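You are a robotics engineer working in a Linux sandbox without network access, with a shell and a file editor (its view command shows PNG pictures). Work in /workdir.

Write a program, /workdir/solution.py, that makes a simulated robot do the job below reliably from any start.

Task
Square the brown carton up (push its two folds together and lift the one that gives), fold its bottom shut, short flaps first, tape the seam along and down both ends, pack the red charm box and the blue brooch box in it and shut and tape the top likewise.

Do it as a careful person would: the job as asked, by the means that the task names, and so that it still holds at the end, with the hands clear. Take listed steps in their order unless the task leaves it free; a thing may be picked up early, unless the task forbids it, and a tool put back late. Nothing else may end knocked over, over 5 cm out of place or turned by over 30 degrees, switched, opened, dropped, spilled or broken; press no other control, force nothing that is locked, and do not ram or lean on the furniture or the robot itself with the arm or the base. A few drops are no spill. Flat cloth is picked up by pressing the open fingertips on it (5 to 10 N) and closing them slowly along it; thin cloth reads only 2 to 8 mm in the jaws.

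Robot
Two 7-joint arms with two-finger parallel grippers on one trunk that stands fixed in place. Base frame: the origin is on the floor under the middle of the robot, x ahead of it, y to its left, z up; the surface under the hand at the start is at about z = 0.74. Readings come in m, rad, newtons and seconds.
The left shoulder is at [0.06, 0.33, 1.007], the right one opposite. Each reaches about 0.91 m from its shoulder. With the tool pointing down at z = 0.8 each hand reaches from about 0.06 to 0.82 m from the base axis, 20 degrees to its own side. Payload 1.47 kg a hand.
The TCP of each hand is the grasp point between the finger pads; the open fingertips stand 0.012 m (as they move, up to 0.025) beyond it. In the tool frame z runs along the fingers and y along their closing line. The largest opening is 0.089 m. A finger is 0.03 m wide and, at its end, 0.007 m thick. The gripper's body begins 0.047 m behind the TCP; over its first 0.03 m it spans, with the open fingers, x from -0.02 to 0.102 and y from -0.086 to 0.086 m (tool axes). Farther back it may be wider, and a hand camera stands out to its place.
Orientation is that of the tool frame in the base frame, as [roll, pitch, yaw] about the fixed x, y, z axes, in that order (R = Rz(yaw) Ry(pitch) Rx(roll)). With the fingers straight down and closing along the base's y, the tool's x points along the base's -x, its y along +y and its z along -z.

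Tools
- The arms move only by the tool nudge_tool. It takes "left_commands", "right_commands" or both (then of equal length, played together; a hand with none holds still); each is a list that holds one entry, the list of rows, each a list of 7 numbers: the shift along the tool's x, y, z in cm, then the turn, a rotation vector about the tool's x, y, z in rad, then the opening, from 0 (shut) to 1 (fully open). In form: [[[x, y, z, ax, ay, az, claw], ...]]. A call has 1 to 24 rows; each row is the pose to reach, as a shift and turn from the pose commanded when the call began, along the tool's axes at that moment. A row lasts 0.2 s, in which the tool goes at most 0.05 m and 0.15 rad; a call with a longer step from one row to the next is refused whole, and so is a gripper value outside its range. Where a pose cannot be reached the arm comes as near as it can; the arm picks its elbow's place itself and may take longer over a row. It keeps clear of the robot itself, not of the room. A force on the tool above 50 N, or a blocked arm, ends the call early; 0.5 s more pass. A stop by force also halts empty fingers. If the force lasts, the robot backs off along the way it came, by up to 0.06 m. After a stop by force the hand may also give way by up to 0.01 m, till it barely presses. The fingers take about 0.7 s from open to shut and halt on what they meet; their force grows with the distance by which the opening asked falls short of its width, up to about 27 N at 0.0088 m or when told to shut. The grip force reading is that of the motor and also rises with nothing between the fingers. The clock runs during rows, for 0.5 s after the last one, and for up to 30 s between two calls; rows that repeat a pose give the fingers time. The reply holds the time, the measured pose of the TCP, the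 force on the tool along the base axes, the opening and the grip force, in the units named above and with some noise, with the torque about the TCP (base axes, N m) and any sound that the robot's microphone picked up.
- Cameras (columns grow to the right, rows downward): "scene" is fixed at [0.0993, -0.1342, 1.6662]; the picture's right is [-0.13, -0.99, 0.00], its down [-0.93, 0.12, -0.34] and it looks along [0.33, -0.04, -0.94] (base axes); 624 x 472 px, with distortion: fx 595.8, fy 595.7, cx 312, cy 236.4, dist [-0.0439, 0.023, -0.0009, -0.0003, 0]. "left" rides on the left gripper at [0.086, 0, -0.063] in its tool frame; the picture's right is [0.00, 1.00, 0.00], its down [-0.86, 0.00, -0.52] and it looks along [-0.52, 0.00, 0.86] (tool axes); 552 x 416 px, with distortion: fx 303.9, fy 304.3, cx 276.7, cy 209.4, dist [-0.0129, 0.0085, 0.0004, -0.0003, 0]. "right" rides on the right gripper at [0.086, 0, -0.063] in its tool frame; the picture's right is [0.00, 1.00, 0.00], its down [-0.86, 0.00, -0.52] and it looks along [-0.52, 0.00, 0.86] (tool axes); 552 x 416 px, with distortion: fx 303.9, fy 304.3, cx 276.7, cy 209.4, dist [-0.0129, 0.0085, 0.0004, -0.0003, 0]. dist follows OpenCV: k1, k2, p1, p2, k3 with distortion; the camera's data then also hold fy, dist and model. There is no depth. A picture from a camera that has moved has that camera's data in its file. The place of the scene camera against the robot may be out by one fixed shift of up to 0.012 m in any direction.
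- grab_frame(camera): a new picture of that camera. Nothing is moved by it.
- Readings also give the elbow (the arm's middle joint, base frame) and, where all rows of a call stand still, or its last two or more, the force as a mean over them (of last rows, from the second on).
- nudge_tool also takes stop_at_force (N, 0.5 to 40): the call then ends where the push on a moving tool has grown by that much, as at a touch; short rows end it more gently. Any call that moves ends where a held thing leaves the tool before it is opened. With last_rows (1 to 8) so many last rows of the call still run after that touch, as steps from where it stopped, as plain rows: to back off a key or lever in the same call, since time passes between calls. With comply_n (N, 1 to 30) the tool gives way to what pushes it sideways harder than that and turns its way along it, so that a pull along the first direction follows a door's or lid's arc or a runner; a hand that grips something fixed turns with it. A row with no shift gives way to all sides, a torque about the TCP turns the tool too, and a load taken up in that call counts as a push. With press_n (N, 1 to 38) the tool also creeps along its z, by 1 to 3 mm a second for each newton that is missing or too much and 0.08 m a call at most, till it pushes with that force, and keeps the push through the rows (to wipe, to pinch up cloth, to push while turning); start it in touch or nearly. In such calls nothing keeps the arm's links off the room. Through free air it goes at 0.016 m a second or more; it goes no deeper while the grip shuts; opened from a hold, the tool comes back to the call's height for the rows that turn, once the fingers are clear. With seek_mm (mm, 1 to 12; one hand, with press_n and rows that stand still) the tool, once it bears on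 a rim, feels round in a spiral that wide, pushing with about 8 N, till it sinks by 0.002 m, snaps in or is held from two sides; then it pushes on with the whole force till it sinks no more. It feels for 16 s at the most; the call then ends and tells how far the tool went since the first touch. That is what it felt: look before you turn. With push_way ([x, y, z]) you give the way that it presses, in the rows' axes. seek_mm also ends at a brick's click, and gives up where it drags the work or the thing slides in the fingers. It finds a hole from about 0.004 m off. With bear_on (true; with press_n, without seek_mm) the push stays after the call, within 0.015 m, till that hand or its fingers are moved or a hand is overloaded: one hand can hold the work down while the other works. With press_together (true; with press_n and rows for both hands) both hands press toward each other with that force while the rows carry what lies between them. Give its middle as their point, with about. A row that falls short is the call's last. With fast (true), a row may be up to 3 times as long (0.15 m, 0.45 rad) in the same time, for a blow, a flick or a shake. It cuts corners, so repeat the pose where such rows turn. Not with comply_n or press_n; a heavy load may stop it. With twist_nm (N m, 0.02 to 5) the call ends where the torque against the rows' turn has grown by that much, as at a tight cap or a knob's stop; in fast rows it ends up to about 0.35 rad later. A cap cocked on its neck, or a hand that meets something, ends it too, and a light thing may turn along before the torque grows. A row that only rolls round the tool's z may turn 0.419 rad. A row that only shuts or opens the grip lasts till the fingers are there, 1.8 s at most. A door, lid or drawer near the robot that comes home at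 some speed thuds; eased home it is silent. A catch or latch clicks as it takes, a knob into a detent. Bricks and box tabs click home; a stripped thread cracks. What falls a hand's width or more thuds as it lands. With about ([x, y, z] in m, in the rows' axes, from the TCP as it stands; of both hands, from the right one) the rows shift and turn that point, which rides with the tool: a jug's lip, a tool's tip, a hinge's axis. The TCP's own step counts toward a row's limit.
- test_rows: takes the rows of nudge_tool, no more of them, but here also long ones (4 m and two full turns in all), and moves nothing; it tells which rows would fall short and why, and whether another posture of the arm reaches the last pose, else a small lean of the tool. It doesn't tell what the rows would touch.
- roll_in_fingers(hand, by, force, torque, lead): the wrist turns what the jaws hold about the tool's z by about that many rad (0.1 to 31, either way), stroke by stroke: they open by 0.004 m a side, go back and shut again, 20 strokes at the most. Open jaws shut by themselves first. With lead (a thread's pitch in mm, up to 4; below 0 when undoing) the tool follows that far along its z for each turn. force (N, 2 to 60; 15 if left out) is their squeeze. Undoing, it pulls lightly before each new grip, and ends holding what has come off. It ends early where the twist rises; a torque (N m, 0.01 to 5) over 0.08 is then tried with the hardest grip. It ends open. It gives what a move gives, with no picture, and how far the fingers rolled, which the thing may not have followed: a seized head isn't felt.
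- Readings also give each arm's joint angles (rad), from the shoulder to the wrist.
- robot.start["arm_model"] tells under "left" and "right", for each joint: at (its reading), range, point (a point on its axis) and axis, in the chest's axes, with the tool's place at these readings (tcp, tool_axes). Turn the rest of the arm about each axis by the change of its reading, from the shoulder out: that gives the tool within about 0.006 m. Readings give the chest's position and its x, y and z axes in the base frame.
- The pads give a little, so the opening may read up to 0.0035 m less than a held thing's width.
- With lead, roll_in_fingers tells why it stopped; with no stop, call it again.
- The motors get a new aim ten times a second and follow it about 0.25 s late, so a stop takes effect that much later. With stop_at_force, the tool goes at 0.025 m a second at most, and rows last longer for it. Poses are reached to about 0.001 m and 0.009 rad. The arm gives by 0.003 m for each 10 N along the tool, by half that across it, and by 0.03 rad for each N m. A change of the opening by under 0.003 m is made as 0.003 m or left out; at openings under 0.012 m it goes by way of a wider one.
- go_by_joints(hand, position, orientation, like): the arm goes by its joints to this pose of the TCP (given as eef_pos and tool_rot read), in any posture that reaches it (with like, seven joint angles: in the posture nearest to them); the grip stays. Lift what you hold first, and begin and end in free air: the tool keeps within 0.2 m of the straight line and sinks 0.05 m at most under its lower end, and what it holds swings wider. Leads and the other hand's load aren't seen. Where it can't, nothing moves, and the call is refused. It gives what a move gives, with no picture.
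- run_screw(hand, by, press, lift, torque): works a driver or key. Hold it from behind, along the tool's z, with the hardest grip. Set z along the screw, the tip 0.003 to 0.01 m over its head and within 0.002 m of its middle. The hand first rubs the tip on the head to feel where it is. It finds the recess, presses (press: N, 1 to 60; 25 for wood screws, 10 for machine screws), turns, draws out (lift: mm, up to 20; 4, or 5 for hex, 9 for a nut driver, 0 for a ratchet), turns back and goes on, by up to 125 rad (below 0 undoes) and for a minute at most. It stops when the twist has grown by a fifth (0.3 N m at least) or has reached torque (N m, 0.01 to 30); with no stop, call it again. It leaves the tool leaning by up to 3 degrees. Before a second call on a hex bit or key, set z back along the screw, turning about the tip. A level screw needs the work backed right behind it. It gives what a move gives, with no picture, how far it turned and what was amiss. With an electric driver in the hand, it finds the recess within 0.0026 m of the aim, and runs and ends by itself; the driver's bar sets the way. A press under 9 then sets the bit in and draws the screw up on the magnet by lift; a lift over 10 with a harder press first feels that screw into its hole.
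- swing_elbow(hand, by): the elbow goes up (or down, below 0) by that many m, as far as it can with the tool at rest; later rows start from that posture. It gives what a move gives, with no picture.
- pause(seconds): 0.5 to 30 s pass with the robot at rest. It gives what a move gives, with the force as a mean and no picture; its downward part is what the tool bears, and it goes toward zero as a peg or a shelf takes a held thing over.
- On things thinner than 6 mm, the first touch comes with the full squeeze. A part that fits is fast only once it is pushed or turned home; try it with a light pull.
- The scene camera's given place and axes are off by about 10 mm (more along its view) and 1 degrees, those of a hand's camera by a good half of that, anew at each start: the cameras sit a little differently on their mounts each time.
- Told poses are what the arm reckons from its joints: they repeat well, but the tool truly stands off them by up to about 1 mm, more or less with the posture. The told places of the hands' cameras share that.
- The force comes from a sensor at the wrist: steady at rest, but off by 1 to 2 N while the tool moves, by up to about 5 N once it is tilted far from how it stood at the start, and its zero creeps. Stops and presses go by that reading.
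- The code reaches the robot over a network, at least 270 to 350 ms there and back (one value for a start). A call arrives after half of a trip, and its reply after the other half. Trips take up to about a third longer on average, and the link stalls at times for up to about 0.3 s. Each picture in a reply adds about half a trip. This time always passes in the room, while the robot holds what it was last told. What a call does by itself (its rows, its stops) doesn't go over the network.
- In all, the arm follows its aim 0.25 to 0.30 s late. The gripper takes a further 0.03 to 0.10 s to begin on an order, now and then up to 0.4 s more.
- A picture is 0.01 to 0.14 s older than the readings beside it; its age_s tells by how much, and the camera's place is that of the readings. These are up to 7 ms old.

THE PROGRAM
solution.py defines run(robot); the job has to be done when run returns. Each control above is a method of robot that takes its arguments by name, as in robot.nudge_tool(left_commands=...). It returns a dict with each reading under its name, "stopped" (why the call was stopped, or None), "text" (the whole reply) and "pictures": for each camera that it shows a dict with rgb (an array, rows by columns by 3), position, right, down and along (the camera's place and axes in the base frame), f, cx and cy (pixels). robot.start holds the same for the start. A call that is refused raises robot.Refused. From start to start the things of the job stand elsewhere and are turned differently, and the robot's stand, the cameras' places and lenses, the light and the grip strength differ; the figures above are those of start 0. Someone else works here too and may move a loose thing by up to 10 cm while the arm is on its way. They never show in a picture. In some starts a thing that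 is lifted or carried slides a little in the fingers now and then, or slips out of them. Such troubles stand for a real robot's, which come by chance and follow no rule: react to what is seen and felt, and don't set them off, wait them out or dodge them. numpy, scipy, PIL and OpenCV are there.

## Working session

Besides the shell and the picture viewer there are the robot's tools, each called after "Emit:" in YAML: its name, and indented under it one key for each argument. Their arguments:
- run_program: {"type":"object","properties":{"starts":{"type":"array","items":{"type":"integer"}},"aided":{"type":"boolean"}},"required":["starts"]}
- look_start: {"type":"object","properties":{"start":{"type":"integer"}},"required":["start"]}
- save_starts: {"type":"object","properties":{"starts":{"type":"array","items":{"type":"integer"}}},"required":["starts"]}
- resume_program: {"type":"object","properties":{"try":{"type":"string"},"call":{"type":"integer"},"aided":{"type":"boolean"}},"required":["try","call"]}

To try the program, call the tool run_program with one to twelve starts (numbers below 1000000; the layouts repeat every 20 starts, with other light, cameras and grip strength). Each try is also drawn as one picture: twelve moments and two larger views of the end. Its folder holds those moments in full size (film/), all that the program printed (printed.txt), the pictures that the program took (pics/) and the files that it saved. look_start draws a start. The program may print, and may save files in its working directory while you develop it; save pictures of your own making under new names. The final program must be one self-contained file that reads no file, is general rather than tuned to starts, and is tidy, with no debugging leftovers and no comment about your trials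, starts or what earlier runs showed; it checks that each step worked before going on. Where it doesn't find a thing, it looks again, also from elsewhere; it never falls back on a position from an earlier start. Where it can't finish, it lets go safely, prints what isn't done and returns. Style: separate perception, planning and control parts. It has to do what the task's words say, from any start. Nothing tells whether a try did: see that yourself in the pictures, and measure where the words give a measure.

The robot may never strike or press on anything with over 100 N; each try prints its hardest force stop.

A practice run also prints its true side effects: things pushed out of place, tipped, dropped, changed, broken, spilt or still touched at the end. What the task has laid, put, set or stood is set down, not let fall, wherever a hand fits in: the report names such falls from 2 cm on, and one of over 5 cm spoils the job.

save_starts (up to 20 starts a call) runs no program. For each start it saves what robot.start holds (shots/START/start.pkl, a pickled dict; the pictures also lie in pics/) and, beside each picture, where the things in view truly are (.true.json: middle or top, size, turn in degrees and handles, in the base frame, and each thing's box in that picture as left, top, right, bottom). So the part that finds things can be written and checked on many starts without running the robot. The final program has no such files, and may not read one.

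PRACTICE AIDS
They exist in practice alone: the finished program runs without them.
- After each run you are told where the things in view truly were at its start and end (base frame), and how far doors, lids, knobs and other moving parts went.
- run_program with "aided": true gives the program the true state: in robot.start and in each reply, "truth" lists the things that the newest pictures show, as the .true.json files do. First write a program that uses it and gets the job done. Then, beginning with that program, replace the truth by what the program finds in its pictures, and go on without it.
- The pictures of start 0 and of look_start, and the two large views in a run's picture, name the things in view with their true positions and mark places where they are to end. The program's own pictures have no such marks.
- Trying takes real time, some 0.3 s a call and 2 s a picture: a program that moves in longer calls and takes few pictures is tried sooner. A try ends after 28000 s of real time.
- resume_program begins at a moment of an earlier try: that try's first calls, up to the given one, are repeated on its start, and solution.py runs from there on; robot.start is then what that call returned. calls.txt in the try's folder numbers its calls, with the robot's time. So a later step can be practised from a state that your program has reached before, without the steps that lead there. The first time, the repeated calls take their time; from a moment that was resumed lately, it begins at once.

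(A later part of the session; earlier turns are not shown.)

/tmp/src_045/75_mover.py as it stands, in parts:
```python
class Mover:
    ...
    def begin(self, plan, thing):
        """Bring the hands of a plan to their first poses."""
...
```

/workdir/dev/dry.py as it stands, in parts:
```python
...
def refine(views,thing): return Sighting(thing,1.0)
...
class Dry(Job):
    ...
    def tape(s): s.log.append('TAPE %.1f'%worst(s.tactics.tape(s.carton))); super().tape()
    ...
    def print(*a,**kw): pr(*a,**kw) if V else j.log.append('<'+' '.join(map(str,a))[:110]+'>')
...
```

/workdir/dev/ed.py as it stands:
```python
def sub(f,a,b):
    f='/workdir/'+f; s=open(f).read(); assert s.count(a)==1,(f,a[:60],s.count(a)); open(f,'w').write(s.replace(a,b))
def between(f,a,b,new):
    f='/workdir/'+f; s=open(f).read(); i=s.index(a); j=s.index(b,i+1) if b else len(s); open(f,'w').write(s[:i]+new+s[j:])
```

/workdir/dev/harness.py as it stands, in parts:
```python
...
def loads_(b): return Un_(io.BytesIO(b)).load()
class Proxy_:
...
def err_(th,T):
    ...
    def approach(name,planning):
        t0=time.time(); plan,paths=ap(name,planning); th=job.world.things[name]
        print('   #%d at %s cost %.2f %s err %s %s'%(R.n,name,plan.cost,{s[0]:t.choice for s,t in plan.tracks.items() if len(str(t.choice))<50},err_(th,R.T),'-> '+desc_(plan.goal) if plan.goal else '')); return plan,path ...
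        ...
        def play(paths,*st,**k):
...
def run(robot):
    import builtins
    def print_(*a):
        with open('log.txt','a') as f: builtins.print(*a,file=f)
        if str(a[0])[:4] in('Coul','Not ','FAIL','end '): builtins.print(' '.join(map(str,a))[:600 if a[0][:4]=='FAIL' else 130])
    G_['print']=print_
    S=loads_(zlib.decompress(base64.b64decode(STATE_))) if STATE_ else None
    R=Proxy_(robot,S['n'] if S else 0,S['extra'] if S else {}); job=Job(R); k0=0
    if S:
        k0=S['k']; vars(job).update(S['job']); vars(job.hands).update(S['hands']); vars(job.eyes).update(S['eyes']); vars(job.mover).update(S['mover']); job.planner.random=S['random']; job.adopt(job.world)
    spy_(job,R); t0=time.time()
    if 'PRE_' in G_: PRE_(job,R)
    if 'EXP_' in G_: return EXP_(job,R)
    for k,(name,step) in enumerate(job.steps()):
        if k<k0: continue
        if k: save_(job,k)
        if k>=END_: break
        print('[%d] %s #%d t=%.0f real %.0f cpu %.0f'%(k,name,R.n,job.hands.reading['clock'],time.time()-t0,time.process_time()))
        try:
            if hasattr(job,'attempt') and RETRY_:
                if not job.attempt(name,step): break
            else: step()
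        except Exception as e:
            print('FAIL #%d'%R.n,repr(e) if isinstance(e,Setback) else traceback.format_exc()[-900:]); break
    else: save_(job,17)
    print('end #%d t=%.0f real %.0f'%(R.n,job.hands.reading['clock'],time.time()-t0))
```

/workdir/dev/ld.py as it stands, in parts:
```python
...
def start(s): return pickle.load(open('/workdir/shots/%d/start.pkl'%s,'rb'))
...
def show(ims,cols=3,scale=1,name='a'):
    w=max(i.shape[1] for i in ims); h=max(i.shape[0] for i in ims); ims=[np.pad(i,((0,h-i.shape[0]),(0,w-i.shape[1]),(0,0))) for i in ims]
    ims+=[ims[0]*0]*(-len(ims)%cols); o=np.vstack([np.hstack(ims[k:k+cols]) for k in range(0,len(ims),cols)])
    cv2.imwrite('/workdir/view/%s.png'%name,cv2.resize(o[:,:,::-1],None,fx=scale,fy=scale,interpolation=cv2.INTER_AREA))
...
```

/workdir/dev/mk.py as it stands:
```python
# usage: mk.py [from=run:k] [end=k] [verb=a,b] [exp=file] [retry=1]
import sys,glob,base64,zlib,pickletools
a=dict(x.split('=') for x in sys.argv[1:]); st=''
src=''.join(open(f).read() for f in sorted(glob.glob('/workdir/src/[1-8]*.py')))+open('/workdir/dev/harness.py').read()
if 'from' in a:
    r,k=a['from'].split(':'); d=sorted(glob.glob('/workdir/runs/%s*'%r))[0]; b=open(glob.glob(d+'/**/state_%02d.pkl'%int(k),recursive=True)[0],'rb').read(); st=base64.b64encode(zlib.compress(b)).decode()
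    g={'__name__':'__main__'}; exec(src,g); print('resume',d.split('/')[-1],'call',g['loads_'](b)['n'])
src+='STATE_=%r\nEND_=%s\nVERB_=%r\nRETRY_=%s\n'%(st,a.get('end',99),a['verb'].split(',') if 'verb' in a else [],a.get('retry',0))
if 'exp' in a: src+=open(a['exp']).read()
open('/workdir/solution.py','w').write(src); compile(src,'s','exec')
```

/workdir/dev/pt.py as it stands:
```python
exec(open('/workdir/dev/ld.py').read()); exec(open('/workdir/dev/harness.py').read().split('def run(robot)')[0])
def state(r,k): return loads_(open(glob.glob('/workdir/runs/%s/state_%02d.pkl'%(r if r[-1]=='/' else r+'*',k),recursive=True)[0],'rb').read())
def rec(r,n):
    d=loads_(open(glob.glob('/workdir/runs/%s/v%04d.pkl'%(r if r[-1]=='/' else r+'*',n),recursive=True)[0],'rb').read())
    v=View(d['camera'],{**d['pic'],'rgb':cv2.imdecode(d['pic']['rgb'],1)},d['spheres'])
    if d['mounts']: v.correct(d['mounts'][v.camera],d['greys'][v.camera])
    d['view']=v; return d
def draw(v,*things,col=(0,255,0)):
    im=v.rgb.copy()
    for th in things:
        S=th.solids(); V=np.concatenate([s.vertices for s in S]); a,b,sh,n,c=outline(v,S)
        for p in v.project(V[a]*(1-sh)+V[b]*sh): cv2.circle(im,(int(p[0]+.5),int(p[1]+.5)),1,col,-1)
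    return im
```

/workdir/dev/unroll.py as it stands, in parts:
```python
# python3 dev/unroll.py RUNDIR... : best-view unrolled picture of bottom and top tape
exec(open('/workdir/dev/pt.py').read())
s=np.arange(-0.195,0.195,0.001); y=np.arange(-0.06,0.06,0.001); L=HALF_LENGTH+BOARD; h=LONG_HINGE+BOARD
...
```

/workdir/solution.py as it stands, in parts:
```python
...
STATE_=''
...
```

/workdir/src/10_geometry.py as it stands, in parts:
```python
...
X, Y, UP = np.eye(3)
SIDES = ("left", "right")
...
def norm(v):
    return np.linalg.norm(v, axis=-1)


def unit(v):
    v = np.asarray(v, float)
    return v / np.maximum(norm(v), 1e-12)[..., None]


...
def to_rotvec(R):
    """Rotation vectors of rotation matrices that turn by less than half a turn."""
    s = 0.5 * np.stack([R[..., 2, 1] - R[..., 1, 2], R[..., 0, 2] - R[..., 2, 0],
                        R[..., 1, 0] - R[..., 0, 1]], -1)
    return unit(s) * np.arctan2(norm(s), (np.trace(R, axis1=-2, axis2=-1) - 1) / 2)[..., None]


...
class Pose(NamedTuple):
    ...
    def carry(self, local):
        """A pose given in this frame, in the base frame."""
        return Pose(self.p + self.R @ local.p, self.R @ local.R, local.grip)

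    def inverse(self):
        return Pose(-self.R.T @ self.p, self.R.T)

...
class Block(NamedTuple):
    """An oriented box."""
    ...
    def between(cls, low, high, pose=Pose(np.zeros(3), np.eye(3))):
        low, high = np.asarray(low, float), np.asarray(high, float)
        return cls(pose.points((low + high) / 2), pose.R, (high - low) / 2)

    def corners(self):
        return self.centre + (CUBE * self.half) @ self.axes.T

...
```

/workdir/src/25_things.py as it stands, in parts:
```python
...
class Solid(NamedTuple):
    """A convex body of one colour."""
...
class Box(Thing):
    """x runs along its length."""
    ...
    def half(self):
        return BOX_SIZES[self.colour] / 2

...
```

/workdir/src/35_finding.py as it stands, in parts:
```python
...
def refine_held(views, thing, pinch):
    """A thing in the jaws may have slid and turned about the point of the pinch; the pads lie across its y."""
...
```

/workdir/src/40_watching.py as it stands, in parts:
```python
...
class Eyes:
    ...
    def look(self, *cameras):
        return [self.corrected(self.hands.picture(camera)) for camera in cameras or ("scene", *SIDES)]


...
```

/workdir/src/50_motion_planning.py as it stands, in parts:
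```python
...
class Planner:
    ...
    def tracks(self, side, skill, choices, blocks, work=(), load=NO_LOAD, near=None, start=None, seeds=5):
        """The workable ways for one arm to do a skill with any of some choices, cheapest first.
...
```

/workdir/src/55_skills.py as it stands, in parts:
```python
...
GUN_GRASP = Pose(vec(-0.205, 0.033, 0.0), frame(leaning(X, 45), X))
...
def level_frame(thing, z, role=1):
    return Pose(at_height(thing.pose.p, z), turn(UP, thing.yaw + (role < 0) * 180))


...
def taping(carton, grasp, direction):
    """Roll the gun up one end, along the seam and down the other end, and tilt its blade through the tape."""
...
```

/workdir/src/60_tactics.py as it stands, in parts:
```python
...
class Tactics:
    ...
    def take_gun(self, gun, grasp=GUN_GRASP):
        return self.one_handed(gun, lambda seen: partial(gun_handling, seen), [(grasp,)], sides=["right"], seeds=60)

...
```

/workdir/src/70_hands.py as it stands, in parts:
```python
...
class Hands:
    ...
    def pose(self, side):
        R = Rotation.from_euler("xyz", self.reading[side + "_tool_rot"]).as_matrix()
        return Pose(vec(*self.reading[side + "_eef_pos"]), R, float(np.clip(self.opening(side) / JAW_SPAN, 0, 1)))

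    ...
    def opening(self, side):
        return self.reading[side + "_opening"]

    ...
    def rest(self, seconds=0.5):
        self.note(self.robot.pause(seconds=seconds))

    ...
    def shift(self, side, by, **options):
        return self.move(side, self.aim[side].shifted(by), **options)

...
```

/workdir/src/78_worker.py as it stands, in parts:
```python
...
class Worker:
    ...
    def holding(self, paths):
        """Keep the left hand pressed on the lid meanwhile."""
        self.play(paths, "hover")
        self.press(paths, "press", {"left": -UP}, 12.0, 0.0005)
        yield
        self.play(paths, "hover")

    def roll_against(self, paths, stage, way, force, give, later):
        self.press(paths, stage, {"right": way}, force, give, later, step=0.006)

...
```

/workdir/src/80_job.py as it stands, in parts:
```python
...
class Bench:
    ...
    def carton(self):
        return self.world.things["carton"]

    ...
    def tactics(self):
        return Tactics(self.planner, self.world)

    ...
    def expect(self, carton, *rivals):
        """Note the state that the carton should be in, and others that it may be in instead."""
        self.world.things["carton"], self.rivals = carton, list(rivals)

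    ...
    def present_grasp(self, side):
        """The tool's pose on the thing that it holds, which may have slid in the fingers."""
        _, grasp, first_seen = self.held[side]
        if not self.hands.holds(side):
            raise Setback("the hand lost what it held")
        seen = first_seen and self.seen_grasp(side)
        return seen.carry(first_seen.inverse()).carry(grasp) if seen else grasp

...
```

View /workdir/view/a.png

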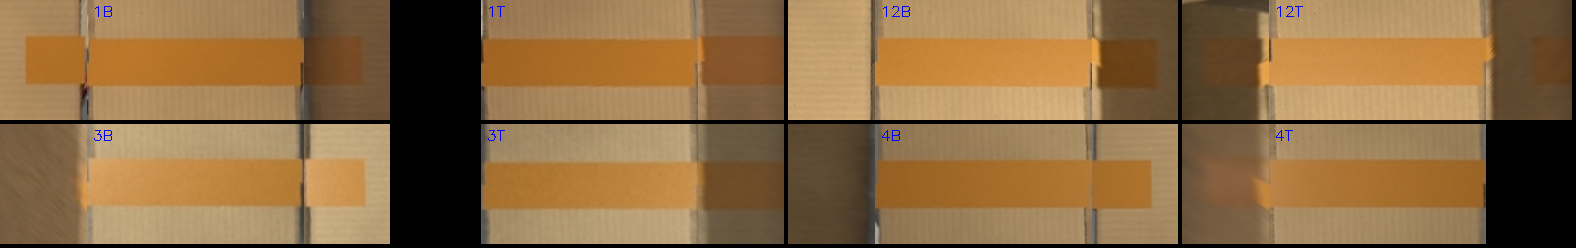

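```bash
cd /workdir && sed -n 1,148p src/25_things.py; grep -n "rip\|snap" runs/042*/printed.txt runs/045*/printed.txt runs/02[3-6]*/printed.txt | cut -c1-170 | head -40
```

```text
# ======================================================================================
# Models of the things
# ======================================================================================

TABLE = 0.74
BOARD = 0.0035
HALF_LENGTH, HALF_WIDTH = 0.105, 0.075
LONG_HINGE, SHORT_HINGE, FLAP = 0.0504, 0.0464, 0.0766
BOTTOM, TOP = -1, 1
FLAT_SKEW = 2.0
ROLLER, ROLL_CENTRE, ROLL_RADIUS, GUN_HALF_WIDTH = 0.012, vec(-0.105, 0.058, 0.0), 0.055, 0.029
HANDLE_LOW, HANDLE_HIGH = vec(-0.295, 0.022, -0.016), vec(-0.175, 0.044, 0.016)
BOX_SIZES = {"red": vec(0.120, 0.052, 0.030), "blue": vec(0.085, 0.055, 0.034)}
LEAFLET_SIZE = vec(0.195, 0.42, 0.265)
TABLE_DEPTH = 0.62


class Solid(NamedTuple):
    """A convex body of one colour."""
    vertices: np.ndarray
    colour: str


class Mark(NamedTuple):
    """Level points about a thing's middle that show a colour or, with a negative weight, do not."""
    colour: str
    z: float
    points: np.ndarray
    weight: float


def rectangle(half_x, half_y, count=6):
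    t = np.linspace(-1, 1, count, endpoint=False)
    side = np.c_[t, np.ones(count)]
    return np.r_[side, -side, side[:, ::-1] * (1, -1), side[:, ::-1] * (-1, 1)] * (half_x, half_y)


def circle(centre, radius, count=24):
    angles = np.arange(count) * 360 / count
    return centre + radius * np.c_[cos(angles), sin(angles), np.zeros(count)]


@dataclass(frozen=True)
class Thing:
    """Something that lies on the table."""
    pose: Pose

    @property
    def yaw(self):
        return bearing(self.pose.R[:, 0])

    def moved(self, dx, dy, by):
        return replace(self, pose=Pose(self.pose.p + vec(dx, dy, 0), turn(UP, by) @ self.pose.R))

    def placed(self, spot, yaw):
        return self.moved(*(spot[:2] - self.pose.p[:2]), yaw - self.yaw)

    def varied(self, x):
        """The thing with the changes that a fit may make; doubts() gives their likely sizes."""
        return self.moved(*x[:3])

    def doubts(self):
        return vec(0.02, 0.02, 8.0)

    def distance(self, other):
        """How far apart two places of the thing are, with a turn counted at an arm of 0.15 m."""
        return norm(self.pose.p[:2] - other.pose.p[:2]) + 0.15 * np.radians(abs(wrap(self.yaw - other.yaw)))


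@dataclass(frozen=True)
class Box(Thing):
    """x runs along its length."""
    colour: str = "red"

    @classmethod
    def lying(cls, colour):
        return cls(Pose(vec(0, 0, TABLE + BOX_SIZES[colour][2] / 2), np.eye(3)), colour)

    @property
    def name(self):
        return self.colour + " box"

    @property
    def half(self):
        return BOX_SIZES[self.colour] / 2

    def blocks(self):
        return [Block(self.pose.p, self.pose.R, self.half)]

    def solids(self):
        return [Solid(self.blocks()[0].corners(), self.colour)]

    def marks(self):
        z = self.pose.p[2] + self.half[2]
        return [Mark(self.colour, z, rectangle(*self.half[:2] - 0.006), 1.0),
                Mark(self.colour, z, rectangle(*self.half[:2] + 0.012), -0.5)]


@dataclass(frozen=True)
class Gun(Thing):
    """The origin is the middle of the roller; x points to the nose, y to the roll, z along the roller."""
    name = "tape gun"
    SPHERES = np.array([(-0.008, 0.006, 0, 0.030), (-0.045, 0.022, 0, 0.034)]
                       + [(*centre, 0.036) for centre in circle(ROLL_CENTRE, 0.027, 6)]
                       + [(x, 0.033, 0, 0.021) for x in (-0.185, -0.22, -0.255, -0.285)])

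    @classmethod
    def lying(cls):
        return cls(Pose(vec(0, 0, TABLE + GUN_HALF_WIDTH), np.eye(3)))

    @property
    def middle(self):
        return self.pose.points(vec(-0.1415, 0.0505, 0))

    def blocks(self):
        z = GUN_HALF_WIDTH
        roll = [Block(self.pose.points(ROLL_CENTRE), self.pose.R @ turn(UP, a), vec(0.053, 0.022, z))
                for a in (0, 45, 90, 135)]
        return roll + [Block.between((-0.295, 0.021, -z), (-0.16, 0.046, 0.017), self.pose),
                       Block.between((-0.07, -0.012, -z), (0.012, 0.04, z), self.pose)]

    def solids(self):
        def disc(radius, low, high):
            return self.pose.points(np.concatenate([circle(ROLL_CENTRE + UP * z, radius) for z in (low, high)]))
        return [Solid(disc(ROLL_RADIUS, -0.024, 0.024), "orange"), Solid(disc(0.037, 0.024, 0.025), "red"),
                Solid(Block.between(HANDLE_LOW, HANDLE_HIGH, self.pose).corners(), "red")]

    def marks(self):
        z = self.pose.p[2]
        handle = np.c_[np.linspace(-0.285, -0.185, 12), np.full(12, 0.033)]
        return [Mark("orange", z + 0.024, circle(ROLL_CENTRE, 0.046)[:, :2], 0.4),
                Mark("red", z + 0.024, circle(ROLL_CENTRE, 0.028)[:, :2], 0.2), Mark("red", z + 0.012, handle, 0.4)]


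@dataclass(frozen=True)
class Carton(Thing):
    """x runs along the seam and z toward the top flaps; the origin is the middle of the tube.

    skew is the angle between its walls. flaps holds, for the bottom and for the top, how far the
    short flaps at -x and +x and the long flaps at -y and +y are folded in; taped holds the ends that are sealed.
    """
    skew: float = 90.0
    flaps: dict = field(default_factory=lambda: {BOTTOM: np.zeros(4), TOP: np.zeros(4)})
    taped: tuple = ()
    name = "carton"

    @classmethod
    def flat(cls):
runs/042_start0/printed.txt:20:   #287 nudge_tool  heard: snap
runs/045_start0/printed.txt:10:   #573 nudge_tool  heard: snap
runs/023_start6/printed.txt:3:touch u -119.3 z -50.0 F u-1.0 v0.2 z0.2 op 0.022 FL [0.3, 0.0, 6.1] bbf=86 fbf=86 lbf=90 lw=90 rbf heard: rip
runs/023_start6/printed.txt:10:left_gripper_force: 0.4
runs/023_start6/printed.txt:12:up u -114.5 z -34.5 F u-4.4 v0.1 z-0.4 op 0.022 FL [-2.0, -1.5, 6.4] bbf=85 fbf=86 lbf=90 lw=90 rbf heard: rip
runs/023_start6/printed.txt:13:up u -114.4 z -18.7 F u-4.2 v0.2 z-0.1 op 0.0224 FL [-2.2, -1.5, 6.3] bbf=85 fbf=86 lbf=90 lw=90 rbf heard: rip
runs/023_start6/printed.txt:18:top u -79.2 z 10.9 F u-6.8 v-0.9 z5.2 op 0.0264 FL [-2.1, -2.2, 5.8] bbf=86 fbf=87 lbf=90 lw=90 rbf heard: rip
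runs/023_start6/printed.txt:19:top u -38.0 z 11.7 F u-1.1 v-0.7 z8.4 op 0.022 FL [-1.0, -1.5, 3.8] bbf=90 fbf=90 lbf=90 lw=90 rbf heard: rip
runs/024_start6/printed.txt:1:top u 2.3 z 11.9 F u-0.7 v-0.6 z7.7 op 0.022 FL [0.6, -0.1, 0.1] bbf=90 fbf=90  [0.374, -0.095, 0.866] heard: rip, rip
runs/024_start6/printed.txt:2:top u 41.0 z 11.8 F u-0.1 v0.9 z6.4 op 0.022 FL [0.1, 0.0, 0.0] bbf=90 fbf=90  [0.374, -0.095, 0.866] heard: rip
runs/024_start6/printed.txt:3:top u 86.1 z 10.8 F u-0.5 v1.3 z2.7 op 0.022 FL [0.4, -0.3, 0.0] bbf=90 fbf=90  [0.374, -0.095, 0.866] heard: rip
runs/024_start6/printed.txt:9:down u 118.9 z -6.6 F u7.6 v0.3 z10.7 op 0.022 FL [1.3, 0.7, 5.9] bbf=90 fbf=90  [0.376, -0.095, 0.866] heard: rip
runs/024_start6/printed.txt:21:away u 179.7 z -54.1 F u0.1 v0.1 z-0.2 op 0.022 FL [0.0, 0.4, 3.5] bbf=90 fbf=90  [0.404, -0.078, 0.866] heard: snap
runs/025_start6/printed.txt:2:112,8 u 114.3 z 5.0 F u0.4 v1.4 z-0.3 Mv -0.31 op 0.022 FL [-0.2, 0.5, 10.9] [0.375, -0.095, 0.866] heard: rip
runs/025_start6/printed.txt:8:116,-14 u 120.6 z -16.4 F u4.1 v1.3 z0.0 Mv -0.88 op 0.0224 FL [0.5, 0.5, 10.3] [0.375, -0.095, 0.867] heard: rip
runs/025_start6/printed.txt:9:116,-18 u 120.3 z -19.8 F u4.8 v1.3 z0.4 Mv -0.91 op 0.0224 FL [0.1, 0.4, 10.6] [0.375, -0.096, 0.866] heard: rip
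runs/025_start6/printed.txt:14:116,-40 u 119.9 z -41.7 F u4.7 v1.3 z0.5 Mv -0.89 op 0.0224 FL [0.3, 0.7, 10.6] [0.375, -0.096, 0.866] heard: rip
runs/026_start6/printed.txt:2:lam 40 u 120.7 z -51.4 F u5.7 v2.2 z1.0 Mv -0.91 op 0.0224 FL [-0.1, 1.3, 15.7] [0.376, -0.096, 0.866] heard: snap
```

```bash
cd /workdir && export OMP_NUM_THREADS=1 OPENBLAS_NUM_THREADS=1 && python3 - <<'E'
exec(open('dev/ed.py').read())
sub('dev/mk.py',"""    r,k=a['from'].split(':'); d=sorted(glob.glob('/workdir/runs/%s*'%r))[0]; b=open(glob.glob(d+'/**/state_%02d.pkl'%int(k),recursive=True)[0],'rb').read(); st=base64.b64encode(zlib.compress(b)).decode()
    g={'__name__':'__main__'}; exec(src,g); print('resume',d.split('/')[-1],'call',g['loads_'](b)['n'])
""","""    g={'__name__':'__main__'}; exec(src,g); st=[]
    for f in a['from'].split(','):
        r,k=f.split(':'); d=sorted(glob.glob('/workdir/runs/%s*'%r))[0]; b=open(glob.glob(d+'/**/state_%02d.pkl'%int(k),recursive=True)[0],'rb').read(); st.append(base64.b64encode(zlib.compress(b)).decode())
        print('resume',d.split('/')[-1],'call',g['loads_'](b)['n'])
""")
sub('dev/harness.py',"S=loads_(zlib.decompress(base64.b64decode(STATE_))) if STATE_ else None",
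"S=min((loads_(zlib.decompress(base64.b64decode(s))) for s in STATE_),key=lambda S:sum(norm(S['hands']['aim'][s].p-robot.start[s+'_eef_pos']) for s in SIDES)) if STATE_ else None")
E
mkdir -p exp; cat > exp/stick.py <<'E'
def EXP_(job,R):
    H=job.hands; W=job.worker
    job.take_gun(); rolling,shut,steady=job.tactics.tape(job.carton)
    job.mover.begin(rolling,job.carton); job.mover.begin(shut,job.carton)
    views=job.look("scene","left"); job.expect(refine(views,job.carton).thing)
    wrong=job.present_grasp('right'); d=rolling.tracks['right'].choice[0]
    L=level_frame(job.carton,job.carton.lid_height,d)
    def rep(tag):
        g=L.inverse().carry(H.pose('right').carry(GUN_GRASP.inverse()))
        print('end ',tag,(g.p*1000).round(1),((H.force('right')-F0)@L.R).round(1),'o%.1f'%(H.opening('right')*1000),H.heard); h=H.heard; H.heard=''; return h
    with W.holding(shut.paths(job.carton)):
        for name,grasp,force in (('wrong',wrong,4.5),('nominal',GUN_GRASP,4.5),('nominal',GUN_GRASP,6)):
            paths={'right':taping(job.carton,grasp,d)}; path=paths['right']
            if name=='wrong': W.play(paths,'hover')
            W.approach(paths,'near'); H.rest(); F0=H.force('right'); rep(name+' near')
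            W.roll_against(paths,'stick',unit(path['stick'][0].p-path['near'][0].p),force,0.001,['climb']); h=rep('stick'); job.look('scene','right')
            for k in range(3): H.shift('right',UP*0.008,step=0.006); h+=rep('up')
            if 'rip' in h: break
        for k in range(3): H.shift('right',UP*0.008,step=0.006); h+=rep('up')
        job.look('scene','right','left')
E
python3 dev/mk.py from=047_start12:6,047_start4:6 exp=exp/stick.py
```

```text
resume 047_start12 call 247
resume 047_start4 call 268
```

Emit:
resume_program:
  try: "047_start12"
  call: 247
  aided: true

```text
start 12: the program ran to its end; ended at 556 s after 60 calls; force stops 0; side effects: tape gun is still touched; picture: runs/048_start12/film.png
truly, at the start (base frame, m): brown carton middle [0.522, -0.129, 0.742], turned -114.0 degrees; red charm box middle [0.547, 0.11, 0.755], turned 18.0 degrees; brown carton inside top [0.481, -0.111, 0.818], turned -114.0 degrees; blue brooch box middle [0.37, 0.041, 0.757], turned 8.0 degrees; brown carton back wall middle [0.462, -0.266, 0.751], turned to 178.0 degrees (shut 90.0, open 0.0); brown carton back bottom flap middle [0.381, -0.231, 0.751], turned to 0.0 degrees (shut 90.0, open 0.0); brown carton back top flap middle [0.544, -0.302, 0.751], turned to 0.0 degrees (shut 90.0, open 0.0); red tape gun middle [0.454, -0.466, 0.769], turned -1.0 degrees; brown carton left bottom flap middle [0.456, -0.068, 0.748], turned to 0.0 degrees (shut 90.0, open 0.0); brown carton front bottom flap middle [0.441, -0.094, 0.742], turned to 0.0 degrees (shut 90.0, open 0.0); brown carton front top flap middle [0.604, -0.165, 0.742], turned to 0.0 degrees (shut 90.0, open 0.0); brown carton left wall middle [0.534, -0.102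, 0.748], turned to 2.0 degrees (shut 90.0, open 0.0); brown carton left top flap middle [0.612, -0.136, 0.748], turned to 0.0 degrees (shut 90.0, open 0.0); carton leaflet middle [0.76, -0.229, 0.873], turned -97.0 degrees
truly, at the end (base frame, m): brown carton middle [0.353, -0.111, 0.866], turned -133.0 degrees; red charm box middle [0.547, 0.112, 0.755], turned 18.0 degrees; brown carton inside top [0.409, -0.164, 0.911], turned -133.0 degrees; blue brooch box middle [0.37, 0.041, 0.757], turned 8.0 degrees; red tape gun middle [0.515, -0.053, 1.066], turned 73.0 degrees; brown carton right bottom flap middle [0.36, -0.217, 0.913], turned to 89.7 degrees (shut 90.0, open 0.0); brown carton back bottom flap middle [0.432, -0.195, 0.918], turned to 88.4 degrees (shut 90.0, open 0.0); brown carton front bottom flap middle [0.381, -0.137, 0.917], turned to 89.9 degrees (shut 90.0, open 0.0); brown carton right wall middle [0.333, -0.244, 0.866], turned to 87.4 degrees (shut 90.0, open 0.0); brown carton back wall middle [0.46, -0.221, 0.866], turned to 92.6 degrees (shut 90.0, open 0.0); brown carton right top flap middle [0.333, -0.243, 0.782], turned to -0.1 degrees (shut 90.0, open 0.0); brown carton front top flap middle [0.354, -0.111, 0.778], turned to 1.2 degrees (shut 90.0, open 0.0); carton leaflet middle [0.76, -0.229, 0.873], turned -97.0 degrees
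truly, parts that move: brown carton back wall turns from 90 (shut) to 0 (open) degrees: 178 at the start, 52.6 to 178 on the way, 92.6 at the end; brown carton back bottom flap turns from 90 (shut) to 0 (open) degrees: 0 at the start, -2.3 to 90.3 on the way, 88.4 at the end; brown carton back top flap turns from 90 (shut) to 0 (open) degrees: 0 at the start, 0 to 1.9 on the way, 0.4 at the end; brown carton left bottom flap turns from 90 (shut) to 0 (open) degrees: 0 at the start, 0 to 127.3 on the way, 89.7 at the end; brown carton front bottom flap turns from 90 (shut) to 0 (open) degrees: 0 at the start, -0.4 to 90.7 on the way, 89.9 at the end; brown carton front top flap turns from 90 (shut) to 0 (open) degrees: 0 at the start, -0.5 to 1.3 on the way, 1.2 at the end; brown carton left wall turns from 90 (shut) to 0 (open) degrees: 2 at the start, 2 to 127.4 on the way, 87.4 at the end; brown carton left top flap turns from 90 (shut) to 0 (open) degrees: 0 at the start, 0 to 0 on the way, 0 at the end
end  wrong near [-131.7   10.7  -49.6] [0. 0. 0.] o22.0 
end  stick [-117.8   11.7  -48.9] [-3.6  0.3  0.2] o22.0 
end  up [-117.4   11.6  -40.7] [-3.5  0.3 -0.1] o22.0 
end  up [-117.    11.9  -33.2] [-3.   0.1 -0.2] o22.0 
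end  up [-117.    11.6  -25. ] [-3.1  0.3 -0.3] o22.0 
end  nominal near [-132.2   -0.5  -50.2] [0. 0. 0.] o22.0 
end  stick [-118.2    0.4  -48.9] [-3.7  0.4 -0.1] o22.0 
end  up [-118.1    0.2  -41.6] [-3.7  0.4 -0.2] o22.0 
end  up [-117.6    0.2  -33.4] [-3.4  0.5 -0.5] o22.0 
end  up [-117.6   -0.   -25.7] [-3.3  0.4 -0.5] o22.0 
end  nominal near [-131.9   -0.1  -50.4] [0. 0. 0.] o22.0 
end  stick [-116.7   -0.1  -48.7] [-5.7 -0.2  0.1] o22.0 heard: rip
end  up [-116.     1.6  -41.7] [-4.8  0.2 -0.7] o22.0 heard: rip
end  up [-115.4    1.   -33.9] [-4.2  0.1 -0.2] o22.0 
end  up [-115.6    1.2  -25.7] [-4.3  0.6 -0.9] o22.0 
end  up [-115.2    1.5  -17.7] [-4.4  0.5 -0.6] o22.0 heard: rip
end  up [-115.3    1.4   -9.5] [-4.3  0.2 -0.2] o22.0 
end  up [-112.2    0.9   -0.2] [-2.8  0.1  1.5] o22.0 heard: rip
```

```bash
cd /workdir && export OMP_NUM_THREADS=1 OPENBLAS_NUM_THREADS=1; grep -n "held .* box" runs/047_*/log.txt | cut -d/ -f2- | cut -c1-120; cat > /tmp/a.py <<'E'
exec(open('/workdir/dev/pt.py').read())
ims=[]
for s in (1,3,4,12):
    r='047_start%d/'%s
    ns=[int(l.split('#')[1].split()[0]) for l in open('/workdir/runs/'+r+'log.txt') if 'held blue' in l][:2]
    for n in ns:
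        d=rec(r,n); side=d['camera']; th,g,_=d['held'][side]; th=replace(th,pose=d['tools'][side].carry(g.inverse()))
        im=draw(d['view'],th); im[d['view'].clear<0.5]//=2; ims.append(im)
show(ims,4,0.75)
E
python3 /tmp/a.py
```

```text
047_start1/log.txt:63:   #419 held red box s1.00 d [-0. -0. -1.] [-0.   0.3 -0.1] err -0,-1,-1/0.0
047_start1/log.txt:66:   #426 held red box s1.00 d [ 0. -0.  0.] [-0.   2.3  0. ] err 0,-1,0/1.0
047_start1/log.txt:71:   #446 held blue box s0.77 d [ -6.  -0. -12.] [-0.   4.9 -0. ] err -10,1,-12/-0.8
047_start1/log.txt:74:   #453 held blue box s0.76 d [-5.  1. -8.] [ 0.1 -1.2  0.3] err -3,-8,-8/0.3
047_start12/log.txt:63:   #417 held red box s1.00 d [-2.  0. -1.] [0.  2.5 0.1] err 0,1,-0/0.1
047_start12/log.txt:66:   #426 held red box s1.00 d [-2. -1. -2.] [-0.1  1.3 -0.2] err 0,-1,-2/-0.3
047_start12/log.txt:71:   #445 held blue box s0.75 d [-4.  1. -7.] [ 0.1 -0.7  0.4] err 0,-7,-7/-0.7
047_start12/log.txt:74:   #452 held blue box s0.74 d [-2. -1. -3.] [-0.  -1.5  0.2] err -5,-3,-3/-0.9
047_start3/log.txt:71:   #422 held red box s0.93 d [-4. -0.  2.] [-0.   2.2 -0.1] err -3,-1,2/0.2
047_start3/log.txt:74:   #429 held red box s0.85 d [-3. -1.  5.] [-0.1  6.  -0.2] err -2,-2,5/-1.4
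047_start3/log.txt:79:   #449 held blue box s0.46 d [-8. -1. -3.] [-0.1 -0.8 -0.2] err -2,-1,-3/-0.6
047_start3/log.txt:83:   #465 held blue box s0.69 d [-13.   1.   2.] [-0.  -6.9  0.1] err -8,-2,2/-1.7
047_start4/log.txt:61:   #422 held red box s1.00 d [-0. -1.  3.] [-0.1  3.1 -0.3] err -1,-1,3/0.4
047_start4/log.txt:64:   #430 held red box s0.97 d [ 1. -0.  4.] [-0.   2.8 -0.1] err 1,-1,4/0.5
047_start4/log.txt:69:   #447 held blue box s0.71 d [-7. -0. -9.] [-0.   2.8 -0. ] err 6,-7,-9/-0.3
047_start4/log.txt:72:   #454 held blue box s0.66 d [-4. -0. -3.] [ 0.  -4.5  0. ] err -3,-7,-2/1.0
```

View /workdir/view/a.png

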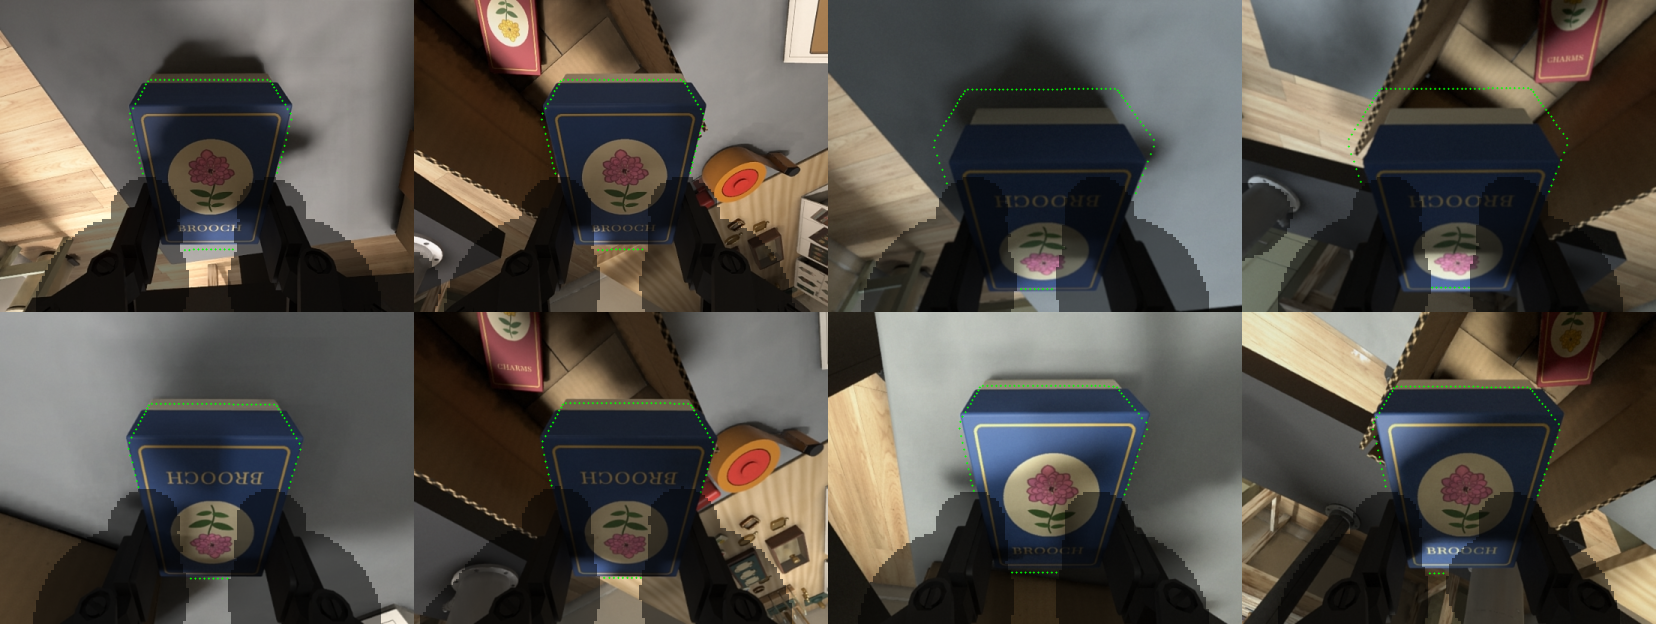

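```bash
cd /workdir && export OMP_NUM_THREADS=1 OPENBLAS_NUM_THREADS=1 && cat > /tmp/a.py <<'E'
exec(open('/workdir/dev/pt.py').read())
SH=[1.0]
def solids(self):
    low=-self.half.copy(); low[2]=self.half[2]*(1-2*SH[0])
    return [Solid(Block.between(low,self.half,self.pose).corners(),self.colour)]
Box.solids=solids
ims=[]
for col in ('blue','red'):
  for sh in (1.0,0.7,0.6,0.5):
    SH[0]=sh; o=[]
    for s in (1,3,4,12):
        r='047_start%d/'%s
        ns=[int(l.split('#')[1].split()[0]) for l in open('/workdir/runs/'+r+'log.txt') if 'held '+col in l][:2]
        for n in ns:
            d=rec(r,n); side=d['camera']; th,g,_=d['held'][side]; th=replace(th,pose=d['tools'][side].carry(g.inverse()))
            f=refine_held([d['view']],th,g.p); o.append('%.2f %s p%.0f'%(f.support,err_(f.thing,d['T']).split('/')[0],np.degrees(to_rotvec(th.pose.R.T@f.thing.pose.R))[1]))
    print(col,sh,' | '.join(o))
for s in (1,3,4,12):
    r='047_start%d/'%s
    n=[int(l.split('#')[1].split()[0]) for l in open('/workdir/runs/'+r+'log.txt') if 'at red' in l][0]
    d=rec(r,n-1); ims.append(d['view'].rgb)
show(ims,4,0.6)
E
python3 /tmp/a.py
```

```text
blue 1.0 0.77 -10,1,-12 p5 | 0.76 -3,-8,-8 p-1 | 0.46 -2,-1,-3 p-1 | 0.69 -8,-2,2 p-7 | 0.71 6,-7,-9 p3 | 0.66 -3,-7,-2 p-4 | 0.75 0,-7,-7 p-1 | 0.74 -5,-3,-3 p-1
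blue 0.7 0.81 -3,0,-3 p-1 | 0.89 -2,-5,-7 p1 | 0.82 -2,-1,-1 p-4 | 0.88 -3,-3,0 p-2 | 0.87 1,-4,-4 p1 | 0.78 -1,-2,-1 p-2 | 0.89 -0,-3,-6 p1 | 0.91 -2,-1,-2 p0
blue 0.6 0.94 -2,0,-3 p-0 | 0.99 1,-2,-3 p-2 | 0.97 -2,-1,-3 p-1 | 0.99 -3,-2,-2 p1 | 1.00 0,0,-1 p-2 | 0.97 -0,-0,-0 p-2 | 1.00 1,-0,-3 p-2 | 0.97 -1,-1,-2 p1
blue 0.5 0.81 -1,0,-2 p0 | 0.86 1,-1,-3 p-1 | 0.83 -2,-2,-4 p0 | 0.79 -3,-2,-3 p3 | 0.84 -1,1,-1 p-1 | 0.93 0,1,-0 p-1 | 0.86 1,1,-3 p-1 | 0.92 -0,-1,-1 p1
red 1.0 1.00 -0,-1,-1 p0 | 1.00 0,-1,0 p2 | 0.93 -3,-1,2 p2 | 0.85 -2,-2,5 p6 | 1.00 -1,-1,3 p3 | 0.97 1,-1,4 p3 | 1.00 0,1,-0 p3 | 1.00 0,-1,-2 p1
red 0.7 1.00 0,-1,-2 p-1 | 1.00 0,-1,-1 p1 | 0.93 -2,-2,0 p1 | 0.94 -2,-2,2 p2 | 1.00 -1,-1,2 p1 | 1.00 1,-1,2 p1 | 1.00 0,1,-2 p1 | 1.00 1,-1,-3 p-0
red 0.6 1.00 0,-1,-3 p-1 | 1.00 0,-1,-1 p1 | 0.93 -1,-1,-1 p0 | 0.87 -1,-2,1 p1 | 1.00 -1,-1,1 p0 | 0.97 0,-1,1 p-0 | 1.00 0,1,-2 p1 | 1.00 1,-1,-3 p-0
red 0.5 0.97 1,-1,-2 p-1 | 1.00 0,-1,-2 p0 | 0.90 -0,-1,-2 p-2 | 0.91 -1,-2,1 p1 | 1.00 -0,-1,-0 p-1 | 0.97 1,-0,0 p-1 | 1.00 0,1,-3 p0 | 0.95 1,-0,-3 p0
```

View /workdir/view/a.png

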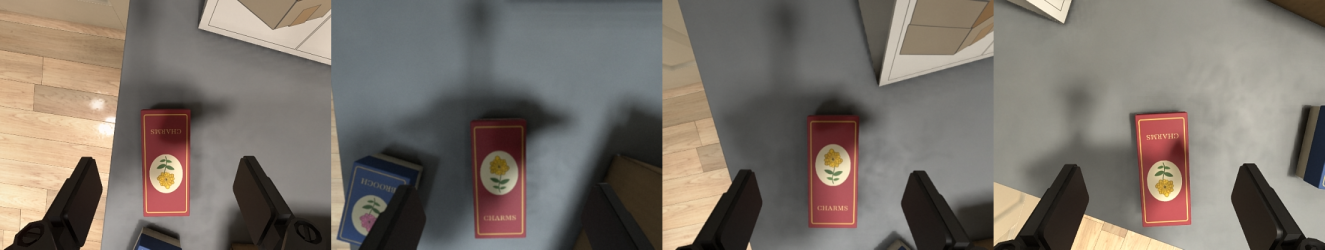

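```bash
cd /workdir && grep -h "stopped" runs/04[1-7]*/printed.txt runs/047*/log.txt | cut -c1-110 | sort | uniq | head -20; grep -h -B1 -A1 "REFUSED.*left" runs/047_start[13]/log.txt | cut -c1-230 | head -12; cat src/50_motion_planning.py | sed -n 1,166p
```

```text
   #100 nudge_tool stopped in row 11 (right hand): the held thing left the tool; the comm
   #102 nudge_tool stopped in row 12 (right hand): the held thing left the tool; the comm
   #103 nudge_tool stopped in row 12 (right hand): the held thing left the tool; the comm
   #122 nudge_tool stopped in row 1 (right hand): the held thing left the tool; the comma
   #123 nudge_tool stopped in row 1 (right hand): the held thing left the tool; the comma
   #131 nudge_tool stopped in row 1 (right hand): the held thing left the tool; the comma
   #132 nudge_tool stopped in row 1 (right hand): the held thing left the tool; the comma
   #155 nudge_tool stopped in row 1 (right hand): the held thing left the tool; the comma
   #156 nudge_tool stopped in row 1 (right hand): the held thing left the tool; the comma
   #304 nudge_tool stopped in row 7 (right hand): the force on the tool changed by as muc
   #310 nudge_tool stopped in row 13 (right hand): the force on the tool changed by as mu
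   #319 nudge_tool stopped in row 14 (right hand): the force on the tool changed by as mu
   #332 nudge_tool stopped in row 12 (right hand): the force on the tool changed by as mu
   #335 nudge_tool stopped in row 14 (right hand): the force on the tool changed by as mu
   #429 nudge_tool stopped in row 10 (left hand): the force on the tool changed by as muc
   #432 nudge_tool stopped in row 9 (left hand): the force on the tool changed by as much
   #433 nudge_tool stopped in row 9 (left hand): the force on the tool changed by as much
   #444 nudge_tool stopped in row 5 (right hand): the force on the tool changed by as muc
   #455 nudge_tool stopped in row 9 (right hand): the force on the tool changed by as muc
   #456 nudge_tool stopped in row 10 (left hand): the force on the tool changed by as muc
     #563 start r F[ 1.7 -1.7  3.3] e[ 0. -1.  4.] o22.0 sk88 B90,90,90,90 T90,90,90,90 @590,-116
   #565 REFUSED go_by_joints it found no way there; nothing moved left [ 0.312  0.339  0.326  1.707 -0.063  0.864 -0.199] [ 0.371  0.144  0.24   1.861 -0.064  0.938  0.4  ] other [-0.124  0.298  0.476  1.667  0.548  0.735  1.915]
   #566 REFUSED go_by_joints it found no way there; nothing moved left [ 0.312  0.339  0.326  1.707 -0.063  0.864 -0.199] [ 0.332  0.274  0.297  1.758 -0.063  0.889  0.001] other [-0.124  0.298  0.476  1.667  0.548  0.735  1.915]
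Could not tape the top yet: the left arm did not get through: it found no way there; nothing moved
--
     #598 start r F[ 1.9 -1.6  3.4] e[ 0. -1.  4.] o22.0 sk88 B90,90,90,90 T90,90,90,90 @590,-116
   #600 REFUSED go_by_joints it found no way there; nothing moved left [ 0.318  0.339  0.323  1.705 -0.066  0.864 -0.197] [ 0.341  0.34   0.283  1.804 -0.092  0.954 -0.02 ] other [-0.117  0.305  0.468  1.655  0.548  0.745  1.92 ]
     #606 along r F[ 0.4 -1.2  2.7] e[-0. -0.  2.] o22.0 sk88 B90,90,90,90 T90,90,90,90 @590,-116
--
     #263 start r F[0.1 0.8 3.8] e[ 0. -0.  4.] o21.9 sk87 B90,90,90,90 @521,-320
   #265 REFUSED go_by_joints it found no way there; nothing moved left [ 1.037  0.834  0.012  0.677 -0.19   1.452  0.792] [ 1.038  0.461 -0.024  1.144  0.053  1.507  1.133] other [-0.161  0.164  0.01   1.503  0.73   1.67   1.208]
   #266 REFUSED go_by_joints it found no way there; nothing moved left [ 1.037  0.834  0.012  0.677 -0.19   1.452  0.792] [ 1.037  0.71  -0.     0.833 -0.109  1.47   0.906] other [-0.161  0.164  0.01   1.503  0.73   1.67   1.208]
# ======================================================================================
# Planning: postures and routes
# ======================================================================================

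FINGER_SPHERES = 6
NO_LOAD = np.zeros((0, 4))
ROUTE_MARGIN = 0.025


class Track(NamedTuple):
    """The postures that an arm takes along a path, with its hull and the path's stage at each."""
    choice: tuple
    stages: list
    q: np.ndarray
    centres: np.ndarray
    radii: np.ndarray
    cost: float

    def gap(self, other):
        """The least distance from another arm that moves in step."""
        return sphere_gap(self.centres, self.radii, other.centres, other.radii).min()

    def gap_during(self, stages, other):
        """The least distance, in some stages, from another arm anywhere on its track."""
        return sphere_gap(self.centres[np.isin(self.stages, stages), None], self.radii, other.centres, other.radii).min()


def sphere_gap(centres, radii, other_centres, other_radii):
    squares = (centres ** 2).sum(-1)[..., :, None] + (other_centres ** 2).sum(-1)[..., None, :]
    apart = np.sqrt(np.maximum(squares - 2 * centres @ other_centres.swapaxes(-1, -2), 0))
    return (apart - radii[:, None] - other_radii).min((-1, -2))


def block_gaps(centres, radii, blocks):
    gaps = np.ones(centres.shape[:-1])
    for block in blocks:
        gaps = np.minimum(gaps, block.distance(centres) - radii)
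    return gaps


def self_gap(centres, radii):
    return sphere_gap(centres[..., Arm.WRIST:, :], radii[Arm.WRIST:], centres[..., :Arm.TRUNK, :], radii[:Arm.TRUNK])


class Planner:
    """Finds postures for tool paths, and routes between postures, clear of what stands around."""

    def __init__(self, arms):
        self.arms = arms
        self.random = np.random.default_rng(1)

    def tracks(self, side, skill, choices, blocks, work=(), load=NO_LOAD, near=None, start=None, seeds=5):
        """The workable ways for one arm to do a skill with any of some choices, cheapest first.

        Fingers and load may touch the table. The hand may touch the work, the arm's links may not.
        """
        arm, paths = self.arms[side], [skill(*choice) for choice in choices]
        blocks = [*blocks, self.arms[other(side)].pedestal]
        stages = [stage for stage, poses in paths[0].items() for _ in poses]
        paths = [sum(path.values(), []) for path in paths]
        p = np.array([[pose.p for pose in path] for path in paths])
        R = np.array([[pose.R for pose in path] for path in paths])
        hand = np.array([np.r_[hand_spheres(pose.grip), load] for pose in paths[0]])
        body = len(hand[0]) - len(load) - FINGER_SPHERES
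        tool = p[:, :, None] + hand[..., :3] @ R.swapaxes(-1, -2)
        gaps = block_gaps(tool, hand[0, :, 3], blocks)
        gaps[..., :body] = np.minimum(gaps[..., :body], tool[..., :body, 2] - hand[0, :body, 3] - TABLE) - 0.003
        room = gaps.min((1, 2))
        stretch = norm(p - 0.22 * R[..., 2] - arm.shoulder)
        index = np.flatnonzero((room > 0) & (stretch.max(1) < 0.76) & (stretch.min(1) > 0.16))
        if not len(index):
            return []
        if start is None:
            q, index = arm.seeds(p[index, 0], R[index, 0], seeds).reshape(-1, 7), np.repeat(index, seeds)
        else:
            q = np.tile(start, (len(index), 1))
        postures = np.zeros((len(index), 0, 7))
        for t in range(p.shape[1]):
            fresh = t == 0 and start is None
            q, miss = arm.solve(p[index, t], R[index, t], q, 8 if fresh else 4,
                                0.1 * fresh * (np.arange(len(q)) % 2)[:, None])
            good = (miss < 0.001) & (arm.leeway(q) > 0.12)
            q, index, postures = q[good], index[good], np.concatenate([postures, q[:, None]], 1)[good]
            if not len(index):
                return []
        centres, radii = arm.hull(postures, hand)
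        links = slice(Arm.TRUNK, len(Arm.LINKS))
        link_room = np.minimum(block_gaps(centres[..., links, :], radii[links], [*blocks, *work]),
                               centres[..., links, 2] - radii[links] - TABLE).min((1, 2)) - 0.008
        room = np.minimum(room[index], np.minimum(link_room, self_gap(centres, radii).min(1) + 0.01))
        travel = 0.05 + 4 * norm(np.diff(p, axis=1)) + norm(to_rotvec(R[:, 1:] @ R[:, :-1].swapaxes(-1, -2)))
        haste = np.abs(np.diff(postures, axis=1)).max(2) / travel[index]
        cost = (np.abs(postures - arm.REST).max(1) @ vec(0.15, 0.2, 0.2, 0.15, 0.12, 0.08, 0.05)
                + 4 * np.maximum(0, 0.45 - arm.leeway(postures).min(1))
                + 2 * np.maximum(0, 0.9 - postures[..., 3].min(1))
                + 0.5 * np.maximum(0, haste.max(1, initial=0) - 1.5)
                + 30 * np.maximum(0, 0.02 - room))
        if near is not None:
            cost += 0.06 * norm(postures[:, 0] - near)
        return [Track(choices[index[i]], stages, postures[i], centres[i], radii, cost[i])
                for i in np.argsort(cost) if room[i] > 0]

    def pair(self, skill, variants, blocks, work=(), depth=12):
        """The cheapest tracks, by side, for a skill whose two roles the arms share; None if there are none."""
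        pairs = []
        for role in (1, -1):
            left = self.tracks("left", skill, [(role, *v) for v in variants], blocks, work)
            right = left and self.tracks("right", skill, [(-role, *v) for v in variants], blocks, work)
            pairs += itertools.product(left[:depth], right[:depth])
        for a, b in sorted(pairs, key=lambda two: two[0].cost + two[1].cost):
            if a.gap(b) > 0.004:
                return {"left": a, "right": b}
        return None

    def route(self, side, start, goal, hand, blocks, other_hull, allowed=None):
        """Postures that lead from start to goal by straight joint moves; None if there is no way."""
        arm = self.arms[side]

        def room(q):
            centres, radii = arm.hull(q, hand)
            moving, sizes = centres[..., Arm.TRUNK:, :], radii[Arm.TRUNK:]
            gaps = np.minimum(block_gaps(moving, sizes, blocks), moving[..., 2] - sizes - TABLE).min(-1)
            gaps = np.minimum(gaps, sphere_gap(moving, sizes, *other_hull))
            gaps = np.minimum(gaps, self_gap(centres, radii) + ROUTE_MARGIN)
            return gaps if allowed is None else np.where(allowed(arm.forward(q)[1]), gaps, -1.0)

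        if sphere_gap(*arm.hull(goal, hand), *other_hull) < 0:
            return None
        ends = [(end, room(end) - 0.004) for end in (start, goal)]

        def free(a, b, samples):
            q = a[..., None, :] + (b - a)[..., None, :] * np.linspace(0, 1, samples)[:, None]
            needed = np.minimum.reduce([least + 0.025 * norm(q - end) for end, least in ends])
            return (room(q) >= np.minimum(needed, ROUTE_MARGIN)).all(-1)

        def first_free(routes):
            routes.sort(key=lambda r: norm(np.diff([start, *r], axis=0)).sum())
            for r in routes[:12]:
                if all(free(a, b, 48) for a, b in zip([start, *r], r)):
                    return r
            return None

        found = first_free([[goal]])
        for spread in (0.25, 0.5, 0.9):
            if found:
                break
            share = self.random.uniform(size=(2, 160, 1))
            vias = start + (goal - start) * share[0]
            vias[:, :6] += 0.6 * share[1] * (arm.REST - vias)[:, :6]
            vias = arm.within_limits(vias + spread * self.random.normal(size=vias.shape) * (arm.SPREAD + 0.2))
            vias = vias[(room(vias) > ROUTE_MARGIN) & (arm.leeway(vias) > 0.12)]
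            out, back = free(start, vias, 14), free(goal, vias, 14)
            found = first_free([[via, goal] for via in vias[out & back]])
            if not found and out.any() and back.any():
                a, b = map(np.array, zip(*itertools.product(vias[out][:16], vias[back][:16])))
                linked = free(a, b, 14)
                found = first_free([[x, y, goal] for x, y in zip(a[linked], b[linked])])
        return found


def camera_pose(eye, target, roll, grip=1.0):
    """The tool pose for a picture from eye toward target; with no roll the picture's top is ahead."""
    axes = frame(target - eye, vec(0.0, -1.0, 0.0)) @ turn(UP, roll)
    return Pose(eye, axes).carry(CAMERA_MOUNT.inverse()).gripping(grip)
```

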